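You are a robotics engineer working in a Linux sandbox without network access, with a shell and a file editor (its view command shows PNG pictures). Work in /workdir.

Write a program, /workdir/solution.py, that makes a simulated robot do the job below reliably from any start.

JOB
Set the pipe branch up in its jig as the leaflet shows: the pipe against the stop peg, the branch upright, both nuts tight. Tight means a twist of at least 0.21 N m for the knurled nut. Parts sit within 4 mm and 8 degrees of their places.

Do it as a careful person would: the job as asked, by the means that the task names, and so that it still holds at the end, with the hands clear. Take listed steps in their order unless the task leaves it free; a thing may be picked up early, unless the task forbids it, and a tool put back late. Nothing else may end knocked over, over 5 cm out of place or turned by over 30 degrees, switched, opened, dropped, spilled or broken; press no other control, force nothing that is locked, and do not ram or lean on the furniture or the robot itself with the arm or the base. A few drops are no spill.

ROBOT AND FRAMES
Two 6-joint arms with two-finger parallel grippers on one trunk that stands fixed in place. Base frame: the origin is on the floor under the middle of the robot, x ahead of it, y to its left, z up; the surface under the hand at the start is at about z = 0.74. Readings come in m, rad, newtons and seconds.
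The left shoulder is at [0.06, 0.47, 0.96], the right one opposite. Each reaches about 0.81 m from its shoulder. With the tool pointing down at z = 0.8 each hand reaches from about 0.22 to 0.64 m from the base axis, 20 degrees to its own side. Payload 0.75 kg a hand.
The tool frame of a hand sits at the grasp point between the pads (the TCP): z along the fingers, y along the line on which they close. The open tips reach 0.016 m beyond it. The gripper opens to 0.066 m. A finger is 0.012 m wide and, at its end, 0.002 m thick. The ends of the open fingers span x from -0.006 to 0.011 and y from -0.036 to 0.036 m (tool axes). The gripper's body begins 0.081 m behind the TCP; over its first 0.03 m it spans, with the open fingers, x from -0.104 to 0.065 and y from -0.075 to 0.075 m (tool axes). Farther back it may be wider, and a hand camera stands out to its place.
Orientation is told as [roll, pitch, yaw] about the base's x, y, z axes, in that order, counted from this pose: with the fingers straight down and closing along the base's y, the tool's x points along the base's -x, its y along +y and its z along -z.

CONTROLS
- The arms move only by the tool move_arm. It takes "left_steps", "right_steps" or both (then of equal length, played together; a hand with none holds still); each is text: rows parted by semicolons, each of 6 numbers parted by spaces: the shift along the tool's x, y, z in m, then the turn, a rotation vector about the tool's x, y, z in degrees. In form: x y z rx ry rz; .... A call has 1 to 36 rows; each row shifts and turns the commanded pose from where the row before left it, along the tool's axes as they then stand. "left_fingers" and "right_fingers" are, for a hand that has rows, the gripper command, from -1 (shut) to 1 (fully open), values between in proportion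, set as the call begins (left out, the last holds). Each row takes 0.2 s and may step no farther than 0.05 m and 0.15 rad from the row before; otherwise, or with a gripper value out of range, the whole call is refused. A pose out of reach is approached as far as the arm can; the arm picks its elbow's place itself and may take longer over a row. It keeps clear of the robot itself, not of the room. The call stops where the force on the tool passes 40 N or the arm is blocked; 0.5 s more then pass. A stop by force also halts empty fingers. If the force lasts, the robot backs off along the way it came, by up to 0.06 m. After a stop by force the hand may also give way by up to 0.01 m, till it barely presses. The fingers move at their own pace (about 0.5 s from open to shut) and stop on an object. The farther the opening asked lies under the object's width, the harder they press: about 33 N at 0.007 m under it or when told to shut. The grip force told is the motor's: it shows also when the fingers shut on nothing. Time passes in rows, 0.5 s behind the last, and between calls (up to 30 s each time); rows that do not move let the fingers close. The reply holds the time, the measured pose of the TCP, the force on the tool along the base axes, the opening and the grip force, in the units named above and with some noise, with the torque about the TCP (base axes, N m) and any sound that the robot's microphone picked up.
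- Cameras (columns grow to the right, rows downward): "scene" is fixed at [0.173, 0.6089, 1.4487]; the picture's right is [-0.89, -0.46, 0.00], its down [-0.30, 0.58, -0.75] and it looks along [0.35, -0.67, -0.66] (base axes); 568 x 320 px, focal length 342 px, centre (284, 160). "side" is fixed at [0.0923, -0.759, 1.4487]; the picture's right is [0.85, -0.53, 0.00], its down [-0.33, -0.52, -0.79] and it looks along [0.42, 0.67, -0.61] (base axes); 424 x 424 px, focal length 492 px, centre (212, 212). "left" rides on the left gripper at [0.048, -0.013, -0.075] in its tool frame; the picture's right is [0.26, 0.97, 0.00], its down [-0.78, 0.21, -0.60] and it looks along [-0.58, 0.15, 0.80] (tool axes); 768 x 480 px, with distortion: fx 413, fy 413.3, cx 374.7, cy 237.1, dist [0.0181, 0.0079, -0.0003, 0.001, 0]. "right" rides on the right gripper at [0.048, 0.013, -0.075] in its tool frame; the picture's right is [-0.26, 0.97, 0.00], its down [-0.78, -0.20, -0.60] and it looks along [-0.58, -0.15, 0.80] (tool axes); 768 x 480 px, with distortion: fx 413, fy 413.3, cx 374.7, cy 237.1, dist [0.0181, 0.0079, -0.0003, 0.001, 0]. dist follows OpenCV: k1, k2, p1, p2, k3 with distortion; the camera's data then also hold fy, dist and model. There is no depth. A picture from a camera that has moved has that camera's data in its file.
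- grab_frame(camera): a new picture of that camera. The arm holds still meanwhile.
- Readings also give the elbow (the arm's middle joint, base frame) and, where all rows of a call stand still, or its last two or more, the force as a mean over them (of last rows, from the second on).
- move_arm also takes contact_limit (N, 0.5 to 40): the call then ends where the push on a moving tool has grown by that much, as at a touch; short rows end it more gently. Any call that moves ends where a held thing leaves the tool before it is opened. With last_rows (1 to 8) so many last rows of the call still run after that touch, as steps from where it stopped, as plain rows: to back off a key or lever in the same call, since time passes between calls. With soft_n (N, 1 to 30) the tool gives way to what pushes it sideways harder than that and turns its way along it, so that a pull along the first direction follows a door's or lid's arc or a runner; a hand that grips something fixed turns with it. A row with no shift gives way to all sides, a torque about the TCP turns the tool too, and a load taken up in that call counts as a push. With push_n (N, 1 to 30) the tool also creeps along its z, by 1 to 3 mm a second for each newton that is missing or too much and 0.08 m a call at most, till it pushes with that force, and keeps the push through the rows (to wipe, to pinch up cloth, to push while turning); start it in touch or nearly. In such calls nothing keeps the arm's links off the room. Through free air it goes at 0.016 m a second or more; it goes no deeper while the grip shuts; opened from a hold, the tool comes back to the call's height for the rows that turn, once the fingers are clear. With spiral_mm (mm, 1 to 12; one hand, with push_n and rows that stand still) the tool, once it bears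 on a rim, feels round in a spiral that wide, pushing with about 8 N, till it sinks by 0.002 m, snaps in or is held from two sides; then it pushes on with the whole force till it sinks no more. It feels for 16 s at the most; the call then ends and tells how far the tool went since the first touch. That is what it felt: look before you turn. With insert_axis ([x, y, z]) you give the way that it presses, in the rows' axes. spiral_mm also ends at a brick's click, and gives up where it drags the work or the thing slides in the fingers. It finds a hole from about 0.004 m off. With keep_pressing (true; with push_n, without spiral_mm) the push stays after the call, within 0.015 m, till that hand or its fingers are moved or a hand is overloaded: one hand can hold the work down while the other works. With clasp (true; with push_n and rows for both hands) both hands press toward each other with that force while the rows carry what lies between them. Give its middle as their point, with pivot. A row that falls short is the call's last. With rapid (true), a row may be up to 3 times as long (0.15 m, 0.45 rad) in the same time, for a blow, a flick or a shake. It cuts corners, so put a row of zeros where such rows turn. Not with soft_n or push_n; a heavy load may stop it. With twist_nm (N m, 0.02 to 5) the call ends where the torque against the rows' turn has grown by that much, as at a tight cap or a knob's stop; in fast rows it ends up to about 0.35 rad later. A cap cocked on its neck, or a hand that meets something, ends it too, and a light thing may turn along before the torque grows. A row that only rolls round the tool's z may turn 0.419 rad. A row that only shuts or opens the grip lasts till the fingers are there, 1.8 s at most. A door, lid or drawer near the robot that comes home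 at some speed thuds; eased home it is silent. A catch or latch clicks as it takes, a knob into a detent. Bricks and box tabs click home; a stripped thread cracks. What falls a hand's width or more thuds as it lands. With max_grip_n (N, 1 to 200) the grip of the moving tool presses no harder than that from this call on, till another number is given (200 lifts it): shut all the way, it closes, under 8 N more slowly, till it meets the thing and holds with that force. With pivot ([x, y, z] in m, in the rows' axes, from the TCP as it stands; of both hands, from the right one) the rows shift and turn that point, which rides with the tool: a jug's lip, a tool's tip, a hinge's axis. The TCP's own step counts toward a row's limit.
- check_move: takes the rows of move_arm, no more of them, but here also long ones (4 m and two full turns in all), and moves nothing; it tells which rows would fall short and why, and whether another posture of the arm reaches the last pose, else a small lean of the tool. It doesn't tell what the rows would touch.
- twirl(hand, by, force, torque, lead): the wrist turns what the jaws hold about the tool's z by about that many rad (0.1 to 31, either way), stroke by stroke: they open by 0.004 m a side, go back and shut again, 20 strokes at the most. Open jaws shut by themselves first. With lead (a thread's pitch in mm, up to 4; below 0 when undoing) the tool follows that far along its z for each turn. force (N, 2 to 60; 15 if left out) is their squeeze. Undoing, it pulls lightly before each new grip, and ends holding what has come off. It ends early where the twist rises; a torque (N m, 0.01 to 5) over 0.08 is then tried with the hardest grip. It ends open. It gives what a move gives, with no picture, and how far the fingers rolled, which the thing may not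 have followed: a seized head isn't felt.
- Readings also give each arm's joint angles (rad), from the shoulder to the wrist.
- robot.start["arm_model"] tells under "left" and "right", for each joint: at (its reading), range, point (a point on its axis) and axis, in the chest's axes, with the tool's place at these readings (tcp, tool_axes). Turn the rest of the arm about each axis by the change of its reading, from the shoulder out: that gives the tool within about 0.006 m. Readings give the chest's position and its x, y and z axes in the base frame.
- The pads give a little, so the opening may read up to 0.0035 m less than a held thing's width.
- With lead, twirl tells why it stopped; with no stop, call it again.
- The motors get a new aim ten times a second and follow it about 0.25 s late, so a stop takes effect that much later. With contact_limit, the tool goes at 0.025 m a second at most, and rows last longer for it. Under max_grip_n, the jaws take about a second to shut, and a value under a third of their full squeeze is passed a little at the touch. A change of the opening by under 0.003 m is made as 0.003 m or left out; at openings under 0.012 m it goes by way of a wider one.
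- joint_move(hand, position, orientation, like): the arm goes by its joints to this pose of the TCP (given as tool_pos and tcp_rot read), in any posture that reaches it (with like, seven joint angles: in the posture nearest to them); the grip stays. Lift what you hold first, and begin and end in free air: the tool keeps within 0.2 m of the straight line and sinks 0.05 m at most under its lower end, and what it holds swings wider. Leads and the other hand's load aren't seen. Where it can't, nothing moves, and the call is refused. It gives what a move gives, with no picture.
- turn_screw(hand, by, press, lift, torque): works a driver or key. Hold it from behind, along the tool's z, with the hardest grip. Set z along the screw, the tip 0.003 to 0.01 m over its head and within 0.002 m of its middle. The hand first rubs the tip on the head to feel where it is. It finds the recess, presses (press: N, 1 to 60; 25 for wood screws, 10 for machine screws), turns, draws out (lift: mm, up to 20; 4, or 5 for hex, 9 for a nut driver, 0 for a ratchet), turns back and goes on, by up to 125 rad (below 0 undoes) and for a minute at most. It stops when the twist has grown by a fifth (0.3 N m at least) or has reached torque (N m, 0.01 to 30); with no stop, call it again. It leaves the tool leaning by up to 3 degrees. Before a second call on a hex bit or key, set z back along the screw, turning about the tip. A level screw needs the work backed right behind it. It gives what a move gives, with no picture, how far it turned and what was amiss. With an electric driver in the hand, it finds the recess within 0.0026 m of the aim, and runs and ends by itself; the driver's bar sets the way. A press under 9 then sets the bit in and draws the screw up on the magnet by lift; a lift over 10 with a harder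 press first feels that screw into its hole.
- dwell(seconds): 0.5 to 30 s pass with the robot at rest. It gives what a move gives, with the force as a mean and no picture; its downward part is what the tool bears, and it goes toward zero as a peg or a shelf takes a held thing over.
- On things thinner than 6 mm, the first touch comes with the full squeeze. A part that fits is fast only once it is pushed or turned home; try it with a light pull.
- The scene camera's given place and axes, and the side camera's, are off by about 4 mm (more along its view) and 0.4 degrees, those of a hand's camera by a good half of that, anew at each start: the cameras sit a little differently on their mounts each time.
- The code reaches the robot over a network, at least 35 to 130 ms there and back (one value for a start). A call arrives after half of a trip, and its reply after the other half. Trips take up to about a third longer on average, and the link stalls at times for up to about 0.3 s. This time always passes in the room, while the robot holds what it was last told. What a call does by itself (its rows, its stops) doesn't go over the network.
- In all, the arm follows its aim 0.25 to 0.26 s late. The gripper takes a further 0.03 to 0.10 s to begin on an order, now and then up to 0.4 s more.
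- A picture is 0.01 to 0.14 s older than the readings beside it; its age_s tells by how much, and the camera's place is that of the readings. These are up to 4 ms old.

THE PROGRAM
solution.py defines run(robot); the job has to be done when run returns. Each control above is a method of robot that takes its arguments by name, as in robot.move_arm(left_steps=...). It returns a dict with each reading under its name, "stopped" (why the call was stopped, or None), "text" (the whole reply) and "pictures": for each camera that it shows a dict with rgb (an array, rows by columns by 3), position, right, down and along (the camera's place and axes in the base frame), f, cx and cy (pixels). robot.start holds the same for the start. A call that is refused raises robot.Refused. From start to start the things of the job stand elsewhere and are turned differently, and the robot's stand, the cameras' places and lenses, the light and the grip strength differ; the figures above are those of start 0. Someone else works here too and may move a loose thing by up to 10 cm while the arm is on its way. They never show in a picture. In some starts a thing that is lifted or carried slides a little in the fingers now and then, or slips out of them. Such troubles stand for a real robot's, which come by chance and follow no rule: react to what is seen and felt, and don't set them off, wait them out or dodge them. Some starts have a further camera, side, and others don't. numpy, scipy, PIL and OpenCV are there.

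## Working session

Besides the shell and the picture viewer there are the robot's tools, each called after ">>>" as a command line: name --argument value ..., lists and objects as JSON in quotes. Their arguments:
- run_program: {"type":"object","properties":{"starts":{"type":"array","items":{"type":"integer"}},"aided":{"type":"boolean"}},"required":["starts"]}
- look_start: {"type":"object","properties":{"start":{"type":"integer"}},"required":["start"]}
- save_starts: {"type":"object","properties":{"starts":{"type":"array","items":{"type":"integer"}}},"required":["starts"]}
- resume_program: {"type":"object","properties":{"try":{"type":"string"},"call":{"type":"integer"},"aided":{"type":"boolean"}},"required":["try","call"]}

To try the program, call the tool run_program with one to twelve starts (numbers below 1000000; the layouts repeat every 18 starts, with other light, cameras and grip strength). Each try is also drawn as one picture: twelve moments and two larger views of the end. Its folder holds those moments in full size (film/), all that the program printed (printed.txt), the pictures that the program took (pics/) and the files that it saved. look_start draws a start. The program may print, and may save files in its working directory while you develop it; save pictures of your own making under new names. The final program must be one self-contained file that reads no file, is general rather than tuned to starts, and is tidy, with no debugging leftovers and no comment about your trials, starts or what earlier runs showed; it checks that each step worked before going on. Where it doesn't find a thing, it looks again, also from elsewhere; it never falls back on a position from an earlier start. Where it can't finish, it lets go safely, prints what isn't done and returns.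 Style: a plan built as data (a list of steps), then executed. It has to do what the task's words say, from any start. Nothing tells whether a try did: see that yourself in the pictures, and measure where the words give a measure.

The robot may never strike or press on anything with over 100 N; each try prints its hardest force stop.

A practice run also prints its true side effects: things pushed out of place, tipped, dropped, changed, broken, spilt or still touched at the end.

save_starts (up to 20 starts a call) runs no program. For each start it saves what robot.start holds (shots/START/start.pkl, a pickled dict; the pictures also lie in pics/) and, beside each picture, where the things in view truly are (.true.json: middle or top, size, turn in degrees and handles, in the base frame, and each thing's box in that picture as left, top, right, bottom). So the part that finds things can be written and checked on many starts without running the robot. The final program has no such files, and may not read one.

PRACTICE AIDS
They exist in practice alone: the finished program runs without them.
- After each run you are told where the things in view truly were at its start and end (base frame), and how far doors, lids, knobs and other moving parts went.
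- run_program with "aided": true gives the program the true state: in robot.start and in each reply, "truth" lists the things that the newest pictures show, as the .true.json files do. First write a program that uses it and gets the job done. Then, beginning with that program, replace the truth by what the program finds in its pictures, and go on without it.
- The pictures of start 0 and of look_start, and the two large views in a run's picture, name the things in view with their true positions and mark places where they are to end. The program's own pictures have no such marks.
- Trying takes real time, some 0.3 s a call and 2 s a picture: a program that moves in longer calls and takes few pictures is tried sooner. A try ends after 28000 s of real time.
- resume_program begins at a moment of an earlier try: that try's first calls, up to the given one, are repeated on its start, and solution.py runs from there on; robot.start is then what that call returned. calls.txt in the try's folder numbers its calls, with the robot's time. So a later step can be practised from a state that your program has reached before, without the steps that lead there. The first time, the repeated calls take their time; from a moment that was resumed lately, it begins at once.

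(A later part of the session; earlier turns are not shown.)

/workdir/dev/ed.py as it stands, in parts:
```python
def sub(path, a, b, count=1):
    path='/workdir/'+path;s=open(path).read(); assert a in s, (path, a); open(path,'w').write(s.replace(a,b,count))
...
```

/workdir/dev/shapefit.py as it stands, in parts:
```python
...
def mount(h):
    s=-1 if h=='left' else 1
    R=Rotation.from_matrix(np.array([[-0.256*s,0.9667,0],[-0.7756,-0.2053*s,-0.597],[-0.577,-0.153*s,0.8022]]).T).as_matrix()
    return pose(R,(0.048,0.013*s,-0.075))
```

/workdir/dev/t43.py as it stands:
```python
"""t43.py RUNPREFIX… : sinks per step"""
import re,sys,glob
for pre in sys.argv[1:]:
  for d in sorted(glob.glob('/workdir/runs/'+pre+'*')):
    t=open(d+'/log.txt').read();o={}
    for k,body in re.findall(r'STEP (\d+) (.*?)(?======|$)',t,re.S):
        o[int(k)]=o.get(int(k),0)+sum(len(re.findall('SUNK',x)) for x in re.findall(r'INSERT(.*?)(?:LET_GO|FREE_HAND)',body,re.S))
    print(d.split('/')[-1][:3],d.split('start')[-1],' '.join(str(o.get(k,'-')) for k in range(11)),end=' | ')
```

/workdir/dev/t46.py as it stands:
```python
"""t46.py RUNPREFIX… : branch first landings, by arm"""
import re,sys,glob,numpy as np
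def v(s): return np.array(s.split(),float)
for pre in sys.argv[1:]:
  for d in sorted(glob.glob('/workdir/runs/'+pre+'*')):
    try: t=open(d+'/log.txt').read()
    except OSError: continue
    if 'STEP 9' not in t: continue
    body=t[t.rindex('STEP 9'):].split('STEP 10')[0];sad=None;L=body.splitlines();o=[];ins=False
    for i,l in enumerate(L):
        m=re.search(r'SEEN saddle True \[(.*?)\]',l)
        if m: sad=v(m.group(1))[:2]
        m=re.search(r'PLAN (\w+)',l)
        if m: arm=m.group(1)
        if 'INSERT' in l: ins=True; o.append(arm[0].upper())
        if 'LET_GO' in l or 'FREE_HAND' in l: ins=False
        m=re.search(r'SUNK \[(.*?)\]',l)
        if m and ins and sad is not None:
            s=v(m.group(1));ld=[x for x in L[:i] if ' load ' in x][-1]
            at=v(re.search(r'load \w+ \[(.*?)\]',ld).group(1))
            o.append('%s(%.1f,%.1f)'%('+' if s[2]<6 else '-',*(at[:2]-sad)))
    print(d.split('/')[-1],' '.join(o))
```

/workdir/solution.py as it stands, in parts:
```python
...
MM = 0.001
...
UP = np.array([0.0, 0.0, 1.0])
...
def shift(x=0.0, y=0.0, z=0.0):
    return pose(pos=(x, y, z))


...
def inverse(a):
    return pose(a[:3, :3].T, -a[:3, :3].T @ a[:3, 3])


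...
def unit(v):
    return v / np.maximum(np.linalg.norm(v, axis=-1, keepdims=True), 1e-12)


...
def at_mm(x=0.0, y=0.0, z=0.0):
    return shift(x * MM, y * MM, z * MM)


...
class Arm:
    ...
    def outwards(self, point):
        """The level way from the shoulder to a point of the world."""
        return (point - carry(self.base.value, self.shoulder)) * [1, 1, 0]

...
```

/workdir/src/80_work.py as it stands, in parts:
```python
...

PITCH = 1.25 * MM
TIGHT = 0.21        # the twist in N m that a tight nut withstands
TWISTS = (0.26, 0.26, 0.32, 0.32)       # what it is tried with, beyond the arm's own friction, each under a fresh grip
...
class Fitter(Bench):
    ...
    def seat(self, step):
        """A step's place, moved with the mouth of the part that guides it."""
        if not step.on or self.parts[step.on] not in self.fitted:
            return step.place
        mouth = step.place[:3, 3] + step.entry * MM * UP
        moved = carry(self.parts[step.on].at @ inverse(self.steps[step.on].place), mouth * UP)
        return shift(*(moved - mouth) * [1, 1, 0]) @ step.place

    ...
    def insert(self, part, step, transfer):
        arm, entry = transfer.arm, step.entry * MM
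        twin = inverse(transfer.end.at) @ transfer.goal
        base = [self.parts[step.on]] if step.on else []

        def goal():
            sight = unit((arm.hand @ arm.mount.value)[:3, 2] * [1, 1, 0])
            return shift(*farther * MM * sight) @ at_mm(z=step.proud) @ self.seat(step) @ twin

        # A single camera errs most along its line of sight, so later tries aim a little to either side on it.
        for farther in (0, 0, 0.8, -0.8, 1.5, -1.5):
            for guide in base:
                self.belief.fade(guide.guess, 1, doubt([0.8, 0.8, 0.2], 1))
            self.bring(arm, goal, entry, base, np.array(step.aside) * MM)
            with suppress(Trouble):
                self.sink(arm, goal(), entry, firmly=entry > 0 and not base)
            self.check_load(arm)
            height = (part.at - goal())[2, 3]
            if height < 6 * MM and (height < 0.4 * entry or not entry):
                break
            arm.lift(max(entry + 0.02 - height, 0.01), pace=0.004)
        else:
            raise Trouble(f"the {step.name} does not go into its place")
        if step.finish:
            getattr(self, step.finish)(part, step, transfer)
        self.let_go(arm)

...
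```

```bash
cd /workdir; cat dev/l.sh; grep -n "STEP 9\|SUNK" runs/045_start131/log.txt | tail -8;  dev/l.sh 045_start118 925 1000 200
```

```text
#!/bin/bash
# l.sh RUN from to [width]
awk -v a=$2 -v b=$3 '$1>=a && $1<=b' /workdir/runs/$1*/log.txt | sed -E 's/ +/ /g; s/\[ /[/g; s/ \]/]/g; s/^ ?([0-9]+) [0-9.]+ /\1 /; s/ sd \[[^]]*\] \[[^]]*\]//' | grep -v 'jig 0.00(0)' | cut -c1-${4:-150}
883: 513  870.3   SUNK [-0.8 -0.4  0.7] Fz 6.0
1107: 656 1386.7   SUNK [-0.5  0.3 -0.1] Fz 8.0
1251: 748 1752.3  ===== STEP 9 branch pipe (real 1719 s, cpu 182 s)
1313: 782 1806.2   SUNK [ 3.1 -0.1 13.7] Fz 6.8
1344: 799 1827.7   SUNK [ 2.8 -1.7 13.9] Fz 7.0
1373: 814 1852.0   SUNK [ 1.2 -0.8 14.1] Fz 5.9
1400: 829 1879.3   SUNK [-0.7  1.9  0.6] Fz 5.9
1498: 882 1958.3   SUNK [ 2.3 -1.   0.5] Fz 8.3
925 [925] jig 0.63(154) step [0. -0.2 0.1] [0. -0. -0.]
925 [925] nut 0.58(167) step [-0. -0. 0.1] [0.2 0. 0.] -> [36. 60.1 89.] h-0.0 l0.0| truth knurled nut [36. 60. 97.] err [0. 0.1 0.1] yaw 124.0 tilt 0
925 SITS True [36. 60.1 89.] h-0.0 l0.0 | truth knurled nut [36. 60. 97.] err [0. 0.1 0.1] yaw 124.0 tilt 0
925 ===== STEP 9 branch pipe (real 1894 s, cpu 247 s)
926 go left [-8.8 53.8 163.9] tilt16 roll0 -> [-8.5 53.4 163.7] tilt16 roll-0 lag [1.5 0. 9.5] F [-3.6 2.5 1.2] w 65.9 q [40.1 53.5 33.5 11.7 79.3 -40.2]
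927 [927] jig 0.53(288) step [1.1 -0.7 -0.] [-0. -0.1 -0.1]
928 go left [-53.4 9.5 163.9] tilt16 roll0 -> [-52.1 10.6 164.4] tilt16 roll-0 lag [0.4 -3.3 33.8] F [1.9 -2.6 -1.9] w 65.9 q [52.5 50.7 38.9 -9.5 74.5 43.4]
929 [929] jig 0.62(215) step [0.2 -0.2 0.2] [0. -0. 0.]
929 [927] saddle 0.51(208) step [0.3 0.6 0.] [0.2 -0. 0.1] -> [1.2 0.3 70.7] h-88.7 l0.0
929 [929] saddle 0.71(213) step [-0.6 -0.6 0.2] [-0. 0. -0.1] -> [0.9 0.6 70.8] h-88.7 l0.1
929 SEEN saddle True [0.9 0.6 70.8] h-88.7 l0.1 | truth branch saddle [0. 1. 86.] err [0.9 -0.4 -0.2] yaw 92.0 tilt 0
929 inspect branch pipe [135.6 173.2 0.] h0.0 l0.0
930 go left [94. 242.8 176.6] tilt12 roll0 -> [94.2 243.8 181.5] tilt12 roll0 lag [2.7 -0.7 32.3] F [-0.5 1.1 -2.] w 65.9 q [20.4 48.8 38.4 9. 81.3 -40.4]
931 [931] jig 0.67(157) step [0.8 -0.1 0.8] [-0.1 -0. 0.1]
932 go left [56. 157.9 176.6] tilt12 roll0 -> [58.1 157. 175.3] tilt12 roll-0 lag [0.4 -1.7 11.] F [2.7 -1.2 1.8] w 65.9 q [34.6 50.4 36.6 -7.3 80.1 44.]
933 [933] jig 0.79(17) step [0.3 -0.2 0.1] [-0. -0. 0.]
933 [931] branch pipe 0.56(153) step [-0.3 -1.4 0.2] [0.1 0.3 -0.] -> [135.4 171.9 0.1] h-0.0 l0.3
933 [933] branch pipe 0.49(157) step [-0.1 -0.3 -0.9] [-0.2 -0. 0.] -> [135.3 171.7 -0.2] h0.0 l0.2
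933 credible True edges 0.95
933 inspected True [135.3 171.7 -0.2] h0.0 l0.2 | truth short branch pipe [135. 172. 30.] err [0.5 -0.3 -0.2] yaw 156.0 tilt 0
933 PLAN left final c1.9 w21 [135.5 171.7 39.8] tilt37 roll-0 > [0.9 -0. 127.3] tilt38 roll0 goal [0.9 -0. 87.3] h-30.0 l0.0
933 PICK
934 go left [94.5 182.7 95.5] tilt37 roll-0 -> [93.8 183.1 95.2] tilt37 roll0 lag [6. -1.7 32.6] F [5.7 -3.9 -1.2] w 35.0 q [31.8 40.3 78.9 -23.4 24. 41.6]
935 [935] branch pipe 0.59(200) step [-0.2 1.2 0.3] [0.1 -0.1 0.] -> [135.3 172.4 -0.] h-0.0 l0.2
936 glide to [117.8 177.1 63.8] tilt37 roll0 -> [118.4 176. 64.] tilt37 roll-0 lag [5.2 -0.9 10.3] F [-6.3 3.5 2.] w 35.0
937 [937] branch pipe 0.63(258) step [-0.8 0.2 -0.2] [-0. -0.1 -0.] -> [134.8 172.6 -0.1] h-0.0 l0.1
938 hover 6 over [134.9 172.5 39.9] tilt37 roll0 -> [135.1 171.6 45.6] tilt38 roll0 lag [5.7 -0.5 10.1] F [-4.5 3.6 0.7] w 35.0 miss -2 1 -1 0 -5 -1
939 inch (-1 7 0 -0 -5 0)>(-1 9 -5 -5 2 3) [135.4 172.8 41.5] tilt37 roll0 lag [5.2 -1. 9.6] F [-3.1 2.4 1.3] w 35.0
939 crept 0.6 1.7
940 fingers 0 grip 33.0 -> [137. 173.2 42.1] tilt38 roll-0 lag [4.3 -1.3 9.6] F [-2.8 1.2 2.4] w 20.0
941 glide to [137. 173.2 82.1] tilt38 roll-0 -> [137.7 174.4 81.2] tilt37 roll-0 lag [7.1 -4.6 44.] F [0.4 0.6 -3.5] w 20.0
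942 [942] branch pipe 0.66(286) step [-1.2 -0. -0.9] [-0.6 0.4 -0.] -> [136.5 173.5 39.9] h0.0 l0.9
942 load True [136.5 173.5 39.9] h0.0 l0.9 | truth short branch pipe [137. 173. 70.] err [-0.3 0.9 -0.2] yaw 156.0 tilt 1
942 INSERT
942 BRING
943 go left [1.9 -1.1 172.3] tilt38 roll1 -> [0.2 -1. 170.3] tilt37 roll0 lag [0.8 -3.1 39.6] F [6.4 -5.5 -1.3] w 20.0 q [47.2 41.2 62. -2.7 36.6 10.3]
944 [944] jig 0.51(73) step [0.7 0. 0.1] [0.1 -0.1 0.]
944 [944] saddle 0.00(0) step [0. 0. 0.] [0. 0. 0.] -> [0.9 0.6 70.7] h-88.7 l0.0
944 [944] branch pipe 0.57(287) step [-0.1 -0. 0.1] [-0.1 -0. 0.] -> [-1.3 -0.7 128.2] h-30.2 l0.6
944 load True [-1.3 -0.7 128.2] h-30.2 l0.6 | truth short branch pipe [-1. -1. 158.] err [-0.1 0.3 0.2] yaw 126.0 tilt 0
945 hover 12 over [1.9 -1.2 142.3] tilt38 roll1 -> [1.3 -2.3 153.8] tilt39 roll1 lag [1.4 -1.9 6.7] F [0.9 -0.7 0.9] w 20.0 miss -1 2 -4 -6 -1 4
946 [946] jig 0.47(91) step [0.5 0.5 -0.] [0.1 -0. 0.]
946 [946] saddle 0.77(26) step [0. -0.4 -0.3] [-0.3 -0.1 -0.1] -> [0.9 0.6 70.7] h-88.7 l0.0
946 [946] branch pipe 0.58(287) step [-0.2 0. 0.] [0. 0. 0.] -> [1. -2.4 111.1] h-30.3 l0.9
946 load True [1. -2.4 111.1] h-30.3 l0.9 | truth short branch pipe [1. -2. 141.] err [-0.2 -0. 0.1] yaw 126.0 tilt 1
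947 inch (0 9 0 -10 -0 9)>(1 10 9 -18 -5 13) [1.4 -0.8 144.1] tilt38 roll1 lag [1.7 -2.5 10.6] F [-4. 4.4 -0.5] w 20.0
948 inch (-1 0 0 5 -5 -2)>(0 3 -3 -14 2 17) [2.9 0.3 143.2] tilt38 roll1 lag [0.6 -3.5 11.7] F [-1.4 2.4 0.2] w 20.0
949 inch (3 0 0 -4 -3 6)>(2 0 0 12 -7 -8) [1.6 -2.5 144.] tilt38 roll1 lag [0.9 -2.6 11.4] F [-0.6 0.4 0.4] w 20.0
950 inch (-2 0 0 2 2 -3)>(0 0 0 5 -2 -4) [1.4 -3.1 144.2] tilt38 roll1 lag [1.6 -1.2 11.] F [-0.3 0. 1.] w 20.0
951 inch (-3 0 0 3 4 -5)>(0 0 0 -7 0 0) [2.1 -2.5 144.2] tilt38 roll1 lag [1.9 -0.3 10.7] F [0. 1. -0.3] w 20.0
952 inch (-1 0 0 1 4 -2)>(0 0 0 0 0 0) [2.1 -2.5 144.2] tilt38 roll1 lag [1.8 0.4 10.4] F [0.6 -1.1 0.2] w 20.0
953 inch (-1 0 0 1 4 -2)>(-2 0 1 12 2 -9) [1.6 -2.1 143.5] tilt38 roll1 lag [2. 0.7 10.4] F [1.2 -1.7 2.3] w 20.0
954 inch (-1 0 0 2 1 -2)>(-2 0 0 4 0 -1) [2.3 -1.5 143.5] tilt38 roll0 lag [2.4 1.3 10.3] F [-1. 0.7 2.3] w 20.0
954 crept 0.3 1.0
954 SINK
955 inch (0 3 0 0 0 0)>(0 0 -1 -7 3 12) [2.7 -0.8 143.5] tilt38 roll0 lag [1.7 0.8 8.5] F [0.2 -2.2 3.5] w 20.0
956 inch (0 3 0 0 0 0)>(0 0 0 -2 0 2) [2.9 -0.6 143.6] tilt38 roll0 lag [1.7 0.9 6.6] F [1.5 -1.4 5.7] w 20.0
957 [957] jig 0.53(76) step [0.7 0.5 -0.2] [0.1 -0.1 0.]
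957 [957] branch pipe 0.59(286) step [-0. 0.1 0.] [0.1 -0. 0.] -> [1.6 -0.7 101.1] h-29.6 l0.3
957 load True [1.6 -0.7 101.1] h-29.6 l0.3 | truth short branch pipe [2. -1. 131.] err [-0.4 0.5 0.1] yaw 126.0 tilt 0
957 SUNK [0.7 -0.6 13.8] Fz 5.7
958 [958] jig 0.57(70) step [0. -0. -0.1] [0. 0. 0.]
958 [958] branch pipe 0.58(287) step [-0. 0. 0.] [0. -0. 0.] -> [1.6 -0.6 101.1] h-29.7 l0.3
958 load True [1.6 -0.6 101.1] h-29.7 l0.3 | truth short branch pipe [2. -1. 131.] err [-0.4 0.5 0.1] yaw 126.0 tilt 0
959 glide to [2.8 -1.7 163.2] tilt38 roll0 -> [2.2 -1.9 162.9] tilt38 roll0 lag [4.2 -1.6 43.5] F [0.7 -1.6 -3.4] w 20.0
959 BRING
960 go left [2.1 -1.3 172.2] tilt38 roll1 -> [2. -1. 172.6] tilt38 roll1 lag [3.4 -1.2 41.6] F [3. -3.7 -2.6] w 20.0 q [47.1 41.3 61.4 -2.8 36.9 10.]
961 [961] jig 0.52(70) step [0.6 0.3 0.4] [0. -0.1 0.]
961 [961] saddle 0.00(0) step [0. 0. 0.] [0. 0. 0.] -> [0.9 0.5 70.7] h-88.7 l0.0
961 [961] branch pipe 0.58(285) step [0.2 -0.1 -0.] [-0.1 -0.1 -0.] -> [1.4 -0.6 131.7] h-30.3 l0.1
961 load True [1.4 -0.6 131.7] h-30.3 l0.1 | truth short branch pipe [2. -1. 162.] err [-0.6 0.4 -0.3] yaw 125.0 tilt 0
962 hover 12 over [2. -1.3 142.2] tilt38 roll1 -> [3. -0.8 152.4] tilt38 roll1 lag [1.7 -1.3 7.1] F [1.4 -1.1 1.4] w 20.0 miss 0 -2 1 6 -7 -5
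963 [963] jig 0.51(88) step [0.2 0.2 -0.3] [0. 0. 0.]
963 [963] saddle 0.72(23) step [-0.1 -0.4 -0.3] [-0.2 -0.1 -0.] -> [0.9 0.5 70.8] h-88.7 l0.0
963 [963] branch pipe 0.58(286) step [-0.1 0. -0.] [0.1 0.1 0.] -> [2.7 -0.7 110.9] h-29.9 l0.5
963 load True [2.7 -0.7 110.9] h-29.9 l0.5 | truth short branch pipe [3. -0. 141.] err [-0.5 -0.6 -0.1] yaw 126.0 tilt 1
964 inch (1 8 0 2 -0 -1)>(1 3 18 -1 -19 7) [2.1 -0.9 145.8] tilt38 roll0 lag [1.6 -1.6 8.5] F [-2.5 2.4 0.3] w 20.0
965 inch (0 1 0 2 -3 -6)>(0 0 0 1 0 -8) [2.1 -1. 145.8] tilt38 roll1 lag [1.6 -2. 8.5] F [-0.5 1.3 0.8] w 20.0
966 inch (1 1 0 -1 -3 1)>(0 4 0 0 0 -2) [1.9 -0.7 143.2] tilt38 roll1 lag [2. -2.5 10.7] F [-3.8 3.6 -0.7] w 20.0
967 inch (1 0 0 -1 -2 1)>(0 0 0 0 0 0) [1.9 -0.7 143.2] tilt38 roll1 lag [1.9 -3. 11.] F [-3.5 3.2 -1.3] w 20.0
968 inch (1 0 0 -1 -2 1)>(0 0 -2 -3 -2 5) [2.8 -1.1 144.3] tilt38 roll1 lag [1.3 -3.3 11.1] F [-0.6 0.5 1.3] w 20.0
969 inch (1 0 0 -1 1 2)>(0 0 0 0 0 0) [2.8 -1.1 144.3] tilt38 roll1 lag [0.7 -3.5 11.] F [-2.2 2.7 1.2] w 20.0
970 inch (1 0 0 -1 1 2)>(0 1 0 0 0 0) [2.7 -1. 143.6] tilt38 roll1 lag [0.1 -3.8 10.9] F [-1.9 1.8 -0.7] w 20.0
971 inch (1 0 0 -1 1 2)>(4 0 0 -4 -2 4) [1.4 -2.8 143.9] tilt38 roll1 lag [0. -3.4 10.6] F [-0.2 1. 0.8] w 20.0
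972 inch (-2 0 0 2 3 -3)>(0 0 0 0 0 1) [1.4 -2.8 143.9] tilt38 roll1 lag [0.6 -2.3 10.4] F [-1.3 1.3 1.] w 20.0
973 inch (-2 0 0 2 3 -3)>(0 0 -3 0 10 -1) [0.9 -2. 143.8] tilt38 roll1 lag [1.7 -1.8 10.2] F [-4. 3.6 1.] w 20.0
974 inch (-2 0 0 2 -2 -3)>(0 0 0 0 2 0) [0.8 -1.7 143.6] tilt38 roll1 lag [2.6 -1.4 10.4] F [-3.3 3.6 0.4] w 20.0
975 inch (-2 0 0 1 -4 -2)>(-2 0 0 2 -7 -2) [2.3 -1.9 144.4] tilt38 roll1 lag [2.6 -0.8 10.2] F [1.3 -2.2 1.5] w 20.0
975 crept 0.5 1.9
975 SINK
976 inch (0 3 0 0 0 0)>(0 0 0 0 -1 0) [2.4 -2. 144.6] tilt38 roll1 lag [2.4 -0.6 8.3] F [-0.8 0.4 0.3] w 20.0
977 inch (-0 3 0 0 2 -0)>(0 2 2 0 1 0) [1.9 -1.4 142.3] tilt38 roll1 lag [2.3 -0.4 6.6] F [-3.5 2.9 2.2] w 20.0
978 inch (0 3 0 0 0 0)>(0 0 -2 0 0 0) [2.2 -1.8 143.1] tilt38 roll1 lag [2.2 -0.1 4.6] F [-2.9 1.9 4.3] w 20.0
979 inch (0 3 0 0 0 0)>(0 0 2 -2 -5 0) [2.6 -1.9 142.9] tilt38 roll1 lag [1.6 0.2 2.6] F [-2.8 2.5 5.7] w 20.0
980 [980] jig 0.53(71) step [0.4 0.7 -0.4] [0.1 0. 0.1]
980 [980] branch pipe 0.58(285) step [-0.1 0.1 0.] [0.1 0. 0.] -> [2.3 -1.3 101.1] h-30.1 l0.4
980 load True [2.3 -1.3 101.1] h-30.1 l0.4 | truth short branch pipe [2. -1. 131.] err [0.1 -0.3 0.1] yaw 126.0 tilt 1
980 SUNK [1.4 -1.3 13.8] Fz 5.7
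981 [981] jig 0.56(69) step [0.1 0. -0.1] [0. 0. -0.]
981 [981] branch pipe 0.59(287) step [-0. 0. 0.] [-0. -0.1 0.] -> [2. -1.3 101.2] h-30.1 l0.4
981 load True [2. -1.3 101.2] h-30.1 l0.4 | truth short branch pipe [2. -1. 131.] err [-0.2 -0.2 0.2] yaw 126.0 tilt 1
982 glide to [3. -2.5 163.2] tilt38 roll1 -> [3.3 -2.2 162.9] tilt38 roll1 lag [2.9 -2.5 43.7] F [-0.9 0.2 -3.4] w 20.0
982 BRING
983 go left [2.7 -1.8 172.2] tilt38 roll0 -> [2. -1.7 170.5] tilt38 roll0 lag [3.1 -1.9 44.1] F [-0.5 -0.9 -2.7] w 20.0 q [47.1 41.4 61.7 -2.7 36.3 10.3]
984 [984] jig 0.49(70) step [0.3 0.1 0.1] [0. -0. 0.]
984 [984] saddle 0.00(0) step [0. 0. 0.] [0. 0. 0.] -> [0.9 0.5 70.8] h-88.7 l0.0
984 [984] branch pipe 0.57(286) step [0.2 -0.1 -0.] [-0. -0.1 0.] -> [1.1 -1.3 129.] h-30.1 l0.2
984 load True [1.1 -1.3 129.] h-30.1 l0.2 | truth short branch pipe [1. -1. 159.] err [0.1 -0.2 0.] yaw 126.0 tilt 0
985 hover 12 over [2.6 -1.7 142.2] tilt38 roll0 -> [2.4 -2.6 152.4] tilt38 roll0 lag [2.5 0.1 6.8] F [0.2 -0.9 1.4] w 20.0 miss -1 -1 -1 -3 -3 2
986 [986] jig 0.48(90) step [0.2 0.2 0.] [0. -0. 0.]
986 [986] saddle 0.74(24) step [-0.1 -0.6 -0.3] [-0.4 -0.2 -0.] -> [0.9 0.5 70.8] h-88.7 l0.0
986 [986] branch pipe 0.56(287) step [-0.1 0. 0.] [0. 0. 0.] -> [2.1 -2.4 110.8] h-30.2 l0.8
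986 load True [2.1 -2.4 110.8] h-30.2 l0.8 | truth short branch pipe [2. -2. 141.] err [-0.1 -0.1 -0.2] yaw 125.0 tilt 1
987 inch (0 8 0 -6 0 6)>(-1 7 11 -16 -4 18) [3.3 0.4 144.7] tilt38 roll1 lag [2.4 -1.5 9.7] F [-1.9 2.2 0.9] w 20.0
988 inch (1 0 0 7 -7 -9)>(0 3 -2 7 -4 -10) [3.3 -0.9 144.] tilt38 roll1 lag [2.1 -2.7 11.9] F [-1.4 2.3 0.] w 20.0
989 inch (2 0 0 -2 -2 3)>(0 0 0 0 0 0) [3.3 -0.9 144.] tilt38 roll1 lag [1.4 -3.4 12.] F [-1.4 0.6 0.8] w 20.0
990 inch (2 0 0 -2 -2 3)>(2 0 0 0 -1 0) [2.5 -1.9 144.1] tilt38 roll1 lag [1.1 -4.2 12.5] F [-2.1 1.9 -0.6] w 20.0
990 crept 0.3 2.1
990 SINK
991 inch (0 3 0 0 0 0)>(2 2 0 -7 -5 9) [2.6 -2.8 143.5] tilt38 roll1 lag [1. -2.4 9.7] F [0.7 -0.2 0.9] w 20.0
992 inch (-1 3 0 1 3 -1)>(0 0 4 0 -9 1) [2.9 -3.2 143.] tilt38 roll1 lag [1. -1.5 8.3] F [-0.6 -0.1 3.3] w 20.0
993 inch (-1 3 0 1 6 -2)>(0 0 -2 -4 3 2) [3.3 -2.8 143.5] tilt38 roll1 lag [0.9 -0.6 5.6] F [1.3 -1.6 5.2] w 20.0
994 inch (-0 3 0 0 5 -0)>(0 0 -2 2 9 0) [2.6 -2.2 143.2] tilt38 roll1 lag [0.5 -0.5 3.1] F [0.2 0.2 4.2] w 20.0
995 inch (0 3 0 0 0 0)>(0 0 0 0 0 0) [2.6 -2.2 143.2] tilt38 roll1 lag [0.4 -0.3 1.2] F [-0.4 1.3 6.9] w 20.0
996 [996] jig 0.52(71) step [0.4 0.3 -0.1] [0.1 -0. -0.]
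996 [996] branch pipe 0.60(287) step [-0.1 0. 0.] [0. 0. 0.] -> [1.7 -1.6 101.2] h-29.9 l0.2
996 load True [1.7 -1.6 101.2] h-29.9 l0.2 | truth short branch pipe [2. -2. 131.] err [-0.4 0.4 0.2] yaw 126.0 tilt 1
996 SUNK [0.2 -1.1 13.9] Fz 6.9
997 [997] jig 0.56(69) step [0. 0. -0.1] [0. 0. -0.]
997 [997] branch pipe 0.59(286) step [-0. 0. 0.] [0. -0. 0.] -> [1.6 -1.6 101.3] h-29.9 l0.2
997 load True [1.6 -1.6 101.3] h-29.9 l0.2 | truth short branch pipe [2. -2. 131.] err [-0.5 0.4 0.3] yaw 126.0 tilt 1
998 glide to [2.7 -2.9 163.2] tilt38 roll1 -> [3.6 -3.3 162.9] tilt38 roll1 lag [2. -1.8 42.8] F [-0.1 0.5 -3.9] w 20.0
998 BRING
999 go left [1.5 -0.9 172.2] tilt38 roll0 -> [0.2 -2.3 171.6] tilt38 roll0 lag [1.3 0.8 37.6] F [5.7 -5.6 -2.] w 20.0 q [47.2 41.3 61.6 -2.4 36.7 9.8]
1000 [1000] jig 0.50(76) step [0.4 0. 0.3] [0. -0.1 0.]
1000 [1000] saddle 0.00(0) step [0. 0. 0.] [0. 0. 0.] -> [0.9 0.5 70.8] h-88.7 l0.0
1000 [1000] branch pipe 0.56(286) step [0.2 -0. -0.] [0. -0. -0.] -> [-0.2 -1.2 128.9] h-30.4 l0.3
1000 load True [-0.2 -1.2 128.9] h-30.4 l0.3 | truth short branch pipe [0. -1. 159.] err [-0.1 -0.2 -0.1] yaw 125.0 tilt 0
```

```bash
cd /workdir/dev; python - <<'EOF'
from ed import *
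p='../src/80_work.py'
sub(p,"""inverse(self.steps[step.on].place), mouth * UP)""","""inverse(self.steps[step.on].place), mouth)""")
sub(p,"""        base = [self.parts[step.on]] if step.on else []

        def goal():
            sight = unit((arm.hand @ arm.mount.value)[:3, 2] * [1, 1, 0])
            return shift(*farther * MM * sight) @ at_mm(z=step.proud) @ self.seat(step) @ twin
""","""        base = [self.parts[step.on]] if step.on else []
        give = GIVE * len(base) * unit(arm.outwards(step.place[:3, 3]))

        def goal():
            sight = unit((arm.hand @ arm.mount.value)[:3, 2] * [1, 1, 0])
            return shift(*farther * MM * sight - give) @ at_mm(z=step.proud) @ self.seat(step) @ twin
""")
sub(p,"for farther in (0, 0, 0.8, -0.8, 1.5, -1.5):","for farther in (0, 0, -0.8, 0.8, -1.5, 1.5):")
sub(p,"""PITCH = 1.25 * MM
""","""GIVE = 0.6 * MM     # how far the wrist gives way outwards when its load touches down on a loose part
PITCH = 1.25 * MM
""")
EOF
cd ..; python dev/mk.py dev/dbg.py BUDGET=450; grep -n "GIVE" solution.py
```

```text
2483 lines
Traceback (most recent call last):
  File "<stdin>", line 3, in <module>
  File "/workdir/dev/ed.py", line 2, in sub
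    path='/workdir/'+path;s=open(path).read(); assert a in s, (path, a); open(path,'w').write(s.replace(a,b,count))
                            ~~~~^^^^^^
FileNotFoundError: [Errno 2] No such file or directory: '/workdir/../src/80_work.py'
```

>>> run_program --starts '[118,120,131,134,51,52,62,61]' --aided true

```text
start 118: the program ran to its end; ended at 1963 s after 955 calls; force stops 0; side effects: none; picture: runs/046_start118/film.png
truly, at the start (base frame, m): vee block middle [0.33, -0.11, 0.757], turned 53.0 degrees; clamp strap middle [0.669, -0.293, 0.745], turned -170.0 degrees; vee block middle [0.304, -0.319, 0.757], turned -170.0 degrees; clamp strap middle [0.57, -0.448, 0.745], turned -101.0 degrees; drilled pipe middle [0.58, -0.349, 0.767], turned -87.0 degrees; stop peg middle [0.582, 0.258, 0.771], turned -36.0 degrees; branch saddle middle [0.317, 0.269, 0.755], turned -109.0 degrees; short branch pipe middle [0.656, 0.162, 0.77], turned 156.0 degrees; pipe flange middle [0.479, 0.257, 0.749], turned 33.0 degrees; knurled nut middle [0.343, 0.066, 0.748], turned 130.0 degrees; knurled nut middle [0.519, 0.36, 0.748], turned 132.0 degrees; square tube leg middle [0.515, 0.49, 0.795], turned -90.0 degrees
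truly, at the end (base frame, m): vee block middle [0.521, -0.108, 0.773], turned -90.0 degrees; clamp strap middle [0.555, -0.069, 0.824], turned -90.0 degrees; vee block middle [0.521, 0.088, 0.773], turned -90.0 degrees; clamp strap middle [0.555, 0.05, 0.824], turned -90.0 degrees; drilled pipe middle [0.521, -0.012, 0.798], turned -90.0 degrees; stop peg middle [0.521, -0.139, 0.773], turned -35.0 degrees; branch saddle middle [0.521, -0.011, 0.826], turned 89.0 degrees; short branch pipe middle [0.52, -0.011, 0.857], turned 125.0 degrees; pipe flange middle [0.52, -0.011, 0.884], turned 90.0 degrees; knurled nut middle [0.557, -0.07, 0.837], turned 108.0 degrees; knurled nut middle [0.557, 0.05, 0.837], turned -90.0 degrees; square tube leg middle [0.515, 0.49, 0.795], turned -90.0 degrees; scrap tray middle [0.531, -0.55, 0.754], turned -90.0 degrees
The pipe branch is set up in its jig.

start 120: the program ran to its end; ended at 2397 s after 1236 calls; force stops 0; side effects: none; picture: runs/046_start120/film.png
truly, at the start (base frame, m): vee block middle [0.311, -0.097, 0.757], turned 140.0 degrees; clamp strap middle [0.281, -0.233, 0.745], turned 179.0 degrees; vee block middle [0.692, -0.461, 0.757], turned 95.0 degrees; clamp strap middle [0.574, -0.384, 0.745], turned -110.0 degrees; drilled pipe middle [0.529, -0.316, 0.763], turned 176.0 degrees; stop peg middle [0.479, 0.249, 0.771], turned 95.0 degrees; branch saddle middle [0.705, 0.272, 0.755], turned 18.0 degrees; short branch pipe middle [0.527, 0.203, 0.77], turned -25.0 degrees; pipe flange middle [0.468, 0.317, 0.749], turned 35.0 degrees; knurled nut middle [0.362, 0.162, 0.748], turned 105.0 degrees; knurled nut middle [0.382, 0.269, 0.748], turned 178.0 degrees
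truly, at the end (base frame, m): vee block middle [0.471, 0.088, 0.773], turned 90.0 degrees; clamp strap middle [0.505, 0.049, 0.824], turned -89.0 degrees; vee block middle [0.471, -0.108, 0.773], turned 90.0 degrees; clamp strap middle [0.505, -0.07, 0.824], turned -90.0 degrees; drilled pipe middle [0.471, -0.011, 0.798], turned 90.0 degrees; stop peg middle [0.471, -0.139, 0.773], turned 101.0 degrees; branch saddle middle [0.471, -0.011, 0.826], turned -91.0 degrees; short branch pipe middle [0.47, -0.011, 0.857], turned -65.0 degrees; pipe flange middle [0.47, -0.011, 0.884], turned 90.0 degrees; knurled nut middle [0.507, -0.07, 0.837], turned 70.0 degrees; knurled nut middle [0.507, 0.05, 0.837], turned -117.0 degrees; square tube leg middle [0.465, 0.49, 0.795], turned -90.0 degrees; scrap tray middle [0.481, -0.55, 0.754], turned -90.0 degrees; square tube leg middle [0.555, 0.49, 0.795], turned -90.0 degrees; short apron middle [0.52, 0.564, 0.769], turned 0.0 degrees; cross rib middle [0.52, 0.598, 0.769], turned 0.0 degrees
The pipe branch is set up in its jig.

start 131: the program ran to its end; ended at 1888 s after 841 calls; force stops 0; side effects: none; picture: runs/046_start131/film.png
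truly, at the start (base frame, m): vee block middle [0.32, 0.022, 0.757], turned -1.0 degrees; clamp strap middle [0.714, -0.251, 0.745], turned -94.0 degrees; vee block middle [0.405, 0.036, 0.757], turned 174.0 degrees; clamp strap middle [0.555, -0.311, 0.745], turned 27.0 degrees; drilled pipe middle [0.459, -0.285, 0.767], turned -10.0 degrees; stop peg middle [0.641, 0.269, 0.771], turned 131.0 degrees; branch saddle middle [0.313, 0.221, 0.755], turned 92.0 degrees; short branch pipe middle [0.546, 0.273, 0.77], turned 128.0 degrees; pipe flange middle [0.472, 0.383, 0.749], turned 149.0 degrees; knurled nut middle [0.407, 0.176, 0.748], turned -159.0 degrees; knurled nut middle [0.597, 0.27, 0.748], turned 94.0 degrees
truly, at the end (base frame, m): vee block middle [0.521, 0.138, 0.773], turned 90.0 degrees; clamp strap middle [0.555, -0.02, 0.824], turned -90.0 degrees; vee block middle [0.521, -0.058, 0.773], turned 90.0 degrees; clamp strap middle [0.555, 0.099, 0.824], turned -90.0 degrees; drilled pipe middle [0.521, 0.039, 0.798], turned 90.0 degrees; stop peg middle [0.521, -0.089, 0.773], turned 124.0 degrees; branch saddle middle [0.521, 0.038, 0.826], turned -90.0 degrees; short branch pipe middle [0.521, 0.039, 0.857], turned 101.0 degrees; pipe flange middle [0.521, 0.039, 0.884], turned 180.0 degrees; knurled nut middle [0.557, -0.02, 0.837], turned -84.0 degrees; knurled nut middle [0.557, 0.1, 0.837], turned 84.0 degrees; square tube leg middle [0.515, 0.54, 0.795], turned -90.0 degrees; scrap tray middle [0.531, -0.5, 0.754], turned -90.0 degrees
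The pipe branch is set up in its jig.

start 134: the program ran to its end; ended at 1938 s after 897 calls; force stops 0; side effects: none; picture: runs/046_start134/film.png
truly, at the start (base frame, m): vee block middle [0.682, -0.307, 0.757], turned -173.0 degrees; clamp strap middle [0.341, -0.168, 0.745], turned -88.0 degrees; vee block middle [0.348, -0.049, 0.757], turned 145.0 degrees; clamp strap middle [0.755, -0.335, 0.745], turned -5.0 degrees; drilled pipe middle [0.495, -0.364, 0.764], turned 19.0 degrees; stop peg middle [0.546, 0.215, 0.771], turned -43.0 degrees; branch saddle middle [0.397, 0.226, 0.755], turned -29.0 degrees; short branch pipe middle [0.505, 0.281, 0.77], turned 56.0 degrees; pipe flange middle [0.575, 0.373, 0.749], turned 116.0 degrees; knurled nut middle [0.327, 0.066, 0.748], turned -97.0 degrees; knurled nut middle [0.49, 0.36, 0.748], turned 43.0 degrees; square tube leg middle [0.515, 0.49, 0.795], turned -90.0 degrees
truly, at the end (base frame, m): vee block middle [0.521, -0.108, 0.773], turned -90.0 degrees; clamp strap middle [0.555, -0.07, 0.824], turned -90.0 degrees; vee block middle [0.521, 0.088, 0.773], turned 90.0 degrees; clamp strap middle [0.555, 0.05, 0.824], turned -89.0 degrees; drilled pipe middle [0.521, -0.012, 0.798], turned -90.0 degrees; stop peg middle [0.521, -0.139, 0.773], turned -40.0 degrees; branch saddle middle [0.521, -0.012, 0.826], turned -90.0 degrees; short branch pipe middle [0.521, -0.012, 0.857], turned -7.0 degrees; pipe flange middle [0.521, -0.012, 0.884], turned 0.0 degrees; knurled nut middle [0.557, -0.07, 0.837], turned -104.0 degrees; knurled nut middle [0.557, 0.05, 0.837], turned 2.0 degrees; square tube leg middle [0.515, 0.49, 0.795], turned -90.0 degrees
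The pipe branch is set up in its jig.

start 51: the program ran to its end; ended at 1530 s after 716 calls; force stops 0; side effects: none; picture: runs/046_start51/film.png
truly, at the start (base frame, m): vee block middle [0.552, -0.401, 0.757], turned -147.0 degrees; clamp strap middle [0.268, -0.361, 0.745], turned -40.0 degrees; vee block middle [0.593, -0.265, 0.757], turned 162.0 degrees; clamp strap middle [0.635, -0.471, 0.745], turned 168.0 degrees; drilled pipe middle [0.348, -0.403, 0.761], turned 77.0 degrees; stop peg middle [0.507, 0.086, 0.771], turned 106.0 degrees; branch saddle middle [0.339, -0.11, 0.755], turned -175.0 degrees; short branch pipe middle [0.451, 0.086, 0.77], turned -36.0 degrees; pipe flange middle [0.481, 0.165, 0.749], turned 142.0 degrees; knurled nut middle [0.267, -0.006, 0.748], turned -132.0 degrees; knurled nut middle [0.402, 0.134, 0.748], turned -101.0 degrees; square tube leg middle [0.465, 0.39, 0.795], turned -90.0 degrees; scrap tray middle [0.481, -0.65, 0.754], turned -90.0 degrees
truly, at the end (base frame, m): vee block middle [0.471, -0.208, 0.773], turned -90.0 degrees; clamp strap middle [0.505, -0.049, 0.824], turned -90.0 degrees; vee block middle [0.471, -0.012, 0.773], turned 90.0 degrees; clamp strap middle [0.505, -0.171, 0.824], turned -89.0 degrees; drilled pipe middle [0.471, -0.11, 0.798], turned 90.0 degrees; stop peg middle [0.471, -0.239, 0.773], turned 16.0 degrees; branch saddle middle [0.471, -0.11, 0.826], turned 90.0 degrees; short branch pipe middle [0.471, -0.11, 0.857], turned -33.0 degrees; pipe flange middle [0.471, -0.111, 0.884], turned -180.0 degrees; knurled nut middle [0.507, -0.05, 0.837], turned -159.0 degrees; knurled nut middle [0.507, -0.17, 0.837], turned -162.0 degrees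; square tube leg middle [0.465, 0.39, 0.795], turned -90.0 degrees; short apron middle [0.52, 0.464, 0.769], turned 0.0 degrees; cross rib middle [0.52, 0.498, 0.769], turned 0.0 degrees; square tube leg middle [0.555, 0.39, 0.795], turned -90.0 degrees
The pipe branch is set up in its jig.

start 52: the program ran to its end; ended at 1640 s after 740 calls; force stops 0; side effects: none; picture: runs/046_start52/film.png
truly, at the start (base frame, m): vee block middle [0.346, -0.153, 0.757], turned 176.0 degrees; clamp strap middle [0.303, -0.359, 0.745], turned -28.0 degrees; vee block middle [0.494, -0.385, 0.757], turned -5.0 degrees; clamp strap middle [0.421, -0.244, 0.745], turned 70.0 degrees; drilled pipe middle [0.436, -0.375, 0.774], turned -90.0 degrees; stop peg middle [0.688, 0.295, 0.771], turned -173.0 degrees; branch saddle middle [0.605, 0.086, 0.755], turned -14.0 degrees; short branch pipe middle [0.437, 0.13, 0.77], turned -129.0 degrees; pipe flange middle [0.285, 0.209, 0.749], turned -32.0 degrees; knurled nut middle [0.473, 0.217, 0.748], turned -17.0 degrees; knurled nut middle [0.526, 0.279, 0.748], turned 89.0 degrees; square tube leg middle [0.465, 0.44, 0.795], turned -90.0 degrees; leaflet middle [0.751, -0.038, 0.873], turned -88.0 degrees
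truly, at the end (base frame, m): vee block middle [0.471, 0.038, 0.773], turned -90.0 degrees; clamp strap middle [0.505, 0.0, 0.824], turned -90.0 degrees; vee block middle [0.471, -0.158, 0.773], turned -90.0 degrees; clamp strap middle [0.504, -0.12, 0.824], turned -90.0 degrees; drilled pipe middle [0.471, -0.061, 0.798], turned -90.0 degrees; stop peg middle [0.471, -0.189, 0.773], turned 169.0 degrees; branch saddle middle [0.471, -0.061, 0.826], turned -91.0 degrees; short branch pipe middle [0.471, -0.061, 0.857], turned -158.0 degrees; pipe flange middle [0.471, -0.061, 0.884], turned 89.0 degrees; knurled nut middle [0.507, -0.12, 0.837], turned -44.0 degrees; knurled nut middle [0.507, 0.0, 0.837], turned 45.0 degrees; square tube leg middle [0.465, 0.44, 0.795], turned -90.0 degrees; short apron middle [0.52, 0.514, 0.769], turned 0.0 degrees; square tube leg middle [0.345, 0.745, 0.795], turned -90.0 degrees; square tube leg middle [0.555, 0.44, 0.795], turned -90.0 degrees; cross rib middle [0.52, 0.548, 0.769], turned 0.0 degrees
The pipe branch is set up in its jig.

start 62: the program ran to its end; ended at 1734 s after 768 calls; force stops 0; side effects: none; picture: runs/046_start62/film.png
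truly, at the start (base frame, m): vee block middle [0.682, -0.307, 0.757], turned -173.0 degrees; clamp strap middle [0.341, -0.168, 0.745], turned -88.0 degrees; vee block middle [0.348, -0.049, 0.757], turned 145.0 degrees; clamp strap middle [0.755, -0.335, 0.745], turned -5.0 degrees; drilled pipe middle [0.495, -0.364, 0.764], turned 19.0 degrees; stop peg middle [0.546, 0.215, 0.771], turned -43.0 degrees; branch saddle middle [0.397, 0.226, 0.755], turned -29.0 degrees; short branch pipe middle [0.505, 0.281, 0.77], turned 56.0 degrees; pipe flange middle [0.575, 0.373, 0.749], turned 116.0 degrees; knurled nut middle [0.327, 0.066, 0.748], turned -97.0 degrees; knurled nut middle [0.49, 0.36, 0.748], turned 43.0 degrees; square tube leg middle [0.515, 0.49, 0.795], turned -90.0 degrees; square tube leg middle [0.605, 0.49, 0.795], turned -90.0 degrees
truly, at the end (base frame, m): vee block middle [0.521, -0.108, 0.773], turned -90.0 degrees; clamp strap middle [0.555, -0.07, 0.824], turned -90.0 degrees; vee block middle [0.521, 0.088, 0.773], turned 90.0 degrees; clamp strap middle [0.555, 0.049, 0.824], turned -90.0 degrees; drilled pipe middle [0.521, -0.011, 0.798], turned -90.0 degrees; stop peg middle [0.521, -0.139, 0.773], turned -43.0 degrees; branch saddle middle [0.521, -0.011, 0.826], turned -90.0 degrees; short branch pipe middle [0.52, -0.01, 0.857], turned -4.0 degrees; pipe flange middle [0.52, -0.01, 0.884], turned 0.0 degrees; knurled nut middle [0.557, -0.07, 0.837], turned -97.0 degrees; knurled nut middle [0.557, 0.05, 0.837], turned -18.0 degrees; square tube leg middle [0.515, 0.49, 0.795], turned -90.0 degrees
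The pipe branch is set up in its jig.

start 61: the program ran to its end; ended at 1736 s after 791 calls; force stops 0; side effects: none; picture: runs/046_start61/film.png
truly, at the start (base frame, m): vee block middle [0.338, -0.061, 0.757], turned 12.0 degrees; clamp strap middle [0.517, -0.352, 0.745], turned 87.0 degrees; vee block middle [0.587, -0.27, 0.757], turned 18.0 degrees; clamp strap middle [0.346, -0.4, 0.745], turned 89.0 degrees; drilled pipe middle [0.434, -0.427, 0.767], turned 173.0 degrees; stop peg middle [0.505, 0.195, 0.771], turned 85.0 degrees; branch saddle middle [0.601, 0.098, 0.755], turned 156.0 degrees; short branch pipe middle [0.59, -0.003, 0.77], turned 105.0 degrees; pipe flange middle [0.695, 0.186, 0.749], turned -71.0 degrees; knurled nut middle [0.26, 0.009, 0.748], turned 145.0 degrees; knurled nut middle [0.344, 0.257, 0.748], turned -133.0 degrees; square tube leg middle [0.465, 0.44, 0.795], turned -90.0 degrees; square tube leg middle [0.555, 0.44, 0.795], turned -90.0 degrees
truly, at the end (base frame, m): vee block middle [0.471, 0.038, 0.773], turned 90.0 degrees; clamp strap middle [0.505, -0.12, 0.824], turned -90.0 degrees; vee block middle [0.471, -0.158, 0.773], turned 90.0 degrees; clamp strap middle [0.505, 0.001, 0.824], turned -91.0 degrees; drilled pipe middle [0.471, -0.061, 0.798], turned 90.0 degrees; branch saddle middle [0.471, -0.061, 0.826], turned 90.0 degrees; short branch pipe middle [0.471, -0.06, 0.857], turned 44.0 degrees; pipe flange middle [0.471, -0.06, 0.884], turned -89.0 degrees; knurled nut middle [0.507, 0.0, 0.837], turned 72.0 degrees; knurled nut middle [0.507, -0.12, 0.837], turned 168.0 degrees; square tube leg middle [0.465, 0.44, 0.795], turned -90.0 degrees; square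 tube leg middle [0.345, 0.745, 0.795], turned -90.0 degrees; short apron middle [0.52, 0.514, 0.769], turned 0.0 degrees; cross rib middle [0.52, 0.548, 0.769], turned 0.0 degrees; square tube leg middle [0.555, 0.44, 0.795], turned -90.0 degrees; scrap tray middle [0.481, -0.6, 0.754], turned -90.0 degrees
The pipe branch is set up in its jig.
```

```bash
cd /workdir; export OMP_NUM_THREADS=1; cp -r src dev/src_046; python dev/t43.py 046; echo; python dev/t46.py 046; python dev/t42.py 3,4 046; cd dev; python - <<'EOF'
from ed import *
p='src/80_work.py'
sub(p,"""inverse(self.steps[step.on].place), mouth * UP)""","""inverse(self.steps[step.on].place), mouth)""")
sub(p,"""        base = [self.parts[step.on]] if step.on else []

        def goal():
            sight = unit((arm.hand @ arm.mount.value)[:3, 2] * [1, 1, 0])
            return shift(*farther * MM * sight) @ at_mm(z=step.proud) @ self.seat(step) @ twin
""","""        base = [self.parts[step.on]] if step.on else []
        give = GIVE * len(base) * unit(arm.outwards(step.place[:3, 3]))

        def goal():
            sight = unit((arm.hand @ arm.mount.value)[:3, 2] * [1, 1, 0])
            return shift(*farther * MM * sight - give) @ at_mm(z=step.proud) @ self.seat(step) @ twin
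""")
sub(p,"for farther in (0, 0, 0.8, -0.8, 1.5, -1.5):","for farther in (0, 0, -0.8, 0.8, -1.5, 1.5):")
sub(p,"""PITCH = 1.25 * MM
""","""GIVE = 0.6 * MM     # how far the wrist gives way outwards when its load touches down on a loose part
PITCH = 1.25 * MM
""")
EOF
cd ..; diff dev/src_046/80_work.py src/80_work.py; python dev/mk.py dev/dbg.py BUDGET=450; grep -n "GIVE" solution.py
```

```text
046 118 1 1 1 1 1 1 1 1 1 5 1 | 046 120 1 1 1 3 1 1 1 1 1 12 2 | 046 131 1 1 1 1 1 1 1 1 1 2 1 | 046 134 1 0 1 1 1 1 1 1 1 4 1 | 046 51 1 1 1 1 1 1 1 1 1 1 1 | 046 52 1 1 1 1 1 1 1 1 1 1 1 | 046 61 1 1 1 1 1 1 1 1 1 1 1 | 046 62 1 1 1 1 1 1 1 1 1 1 1 | 
046_start118 L -(1.2,-1.0) -(0.9,-1.3) -(1.2,-3.0) -(0.1,-0.3) +(1.3,-2.4)
046_start120 L -(-1.1,-4.7) -(-0.2,-1.2) -(0.6,-1.6) -(1.2,-1.5) -(0.4,-3.1) -(-1.8,-0.6) L -(1.3,-2.3) -(1.3,-2.6) -(2.0,-3.5) -(-0.4,-1.3) -(2.2,-3.7) +(0.5,-2.0)
046_start131 L -(1.3,-1.4) +(1.3,-1.9)
046_start134 L -(0.7,-1.7) -(1.1,-1.1) -(1.1,-1.9) +(0.7,-2.3)
046_start51 R +(2.8,-1.1)
046_start52 L +(0.0,-1.2)
046_start61 R +(2.7,-1.0)
046_start62 L +(0.4,-2.6)
118 
120 
131 
134 
51 
52 
61 
62 
4a5
> GIVE = 0.6 * MM     # how far the wrist gives way outwards when its load touches down on a loose part
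39c40
<         moved = carry(self.parts[step.on].at @ inverse(self.steps[step.on].place), mouth * UP)
---
>         moved = carry(self.parts[step.on].at @ inverse(self.steps[step.on].place), mouth)
233a235
>         give = GIVE * len(base) * unit(arm.outwards(step.place[:3, 3]))
237c239
<             return shift(*farther * MM * sight) @ at_mm(z=step.proud) @ self.seat(step) @ twin
---
>             return shift(*farther * MM * sight - give) @ at_mm(z=step.proud) @ self.seat(step) @ twin
240c242
<         for farther in (0, 0, 0.8, -0.8, 1.5, -1.5):
---
>         for farther in (0, 0, -0.8, 0.8, -1.5, 1.5):
2485 lines
1817:GIVE = 0.6 * MM     # how far the wrist gives way outwards when its load touches down on a loose part
2047:        give = GIVE * len(base) * unit(arm.outwards(step.place[:3, 3]))
```

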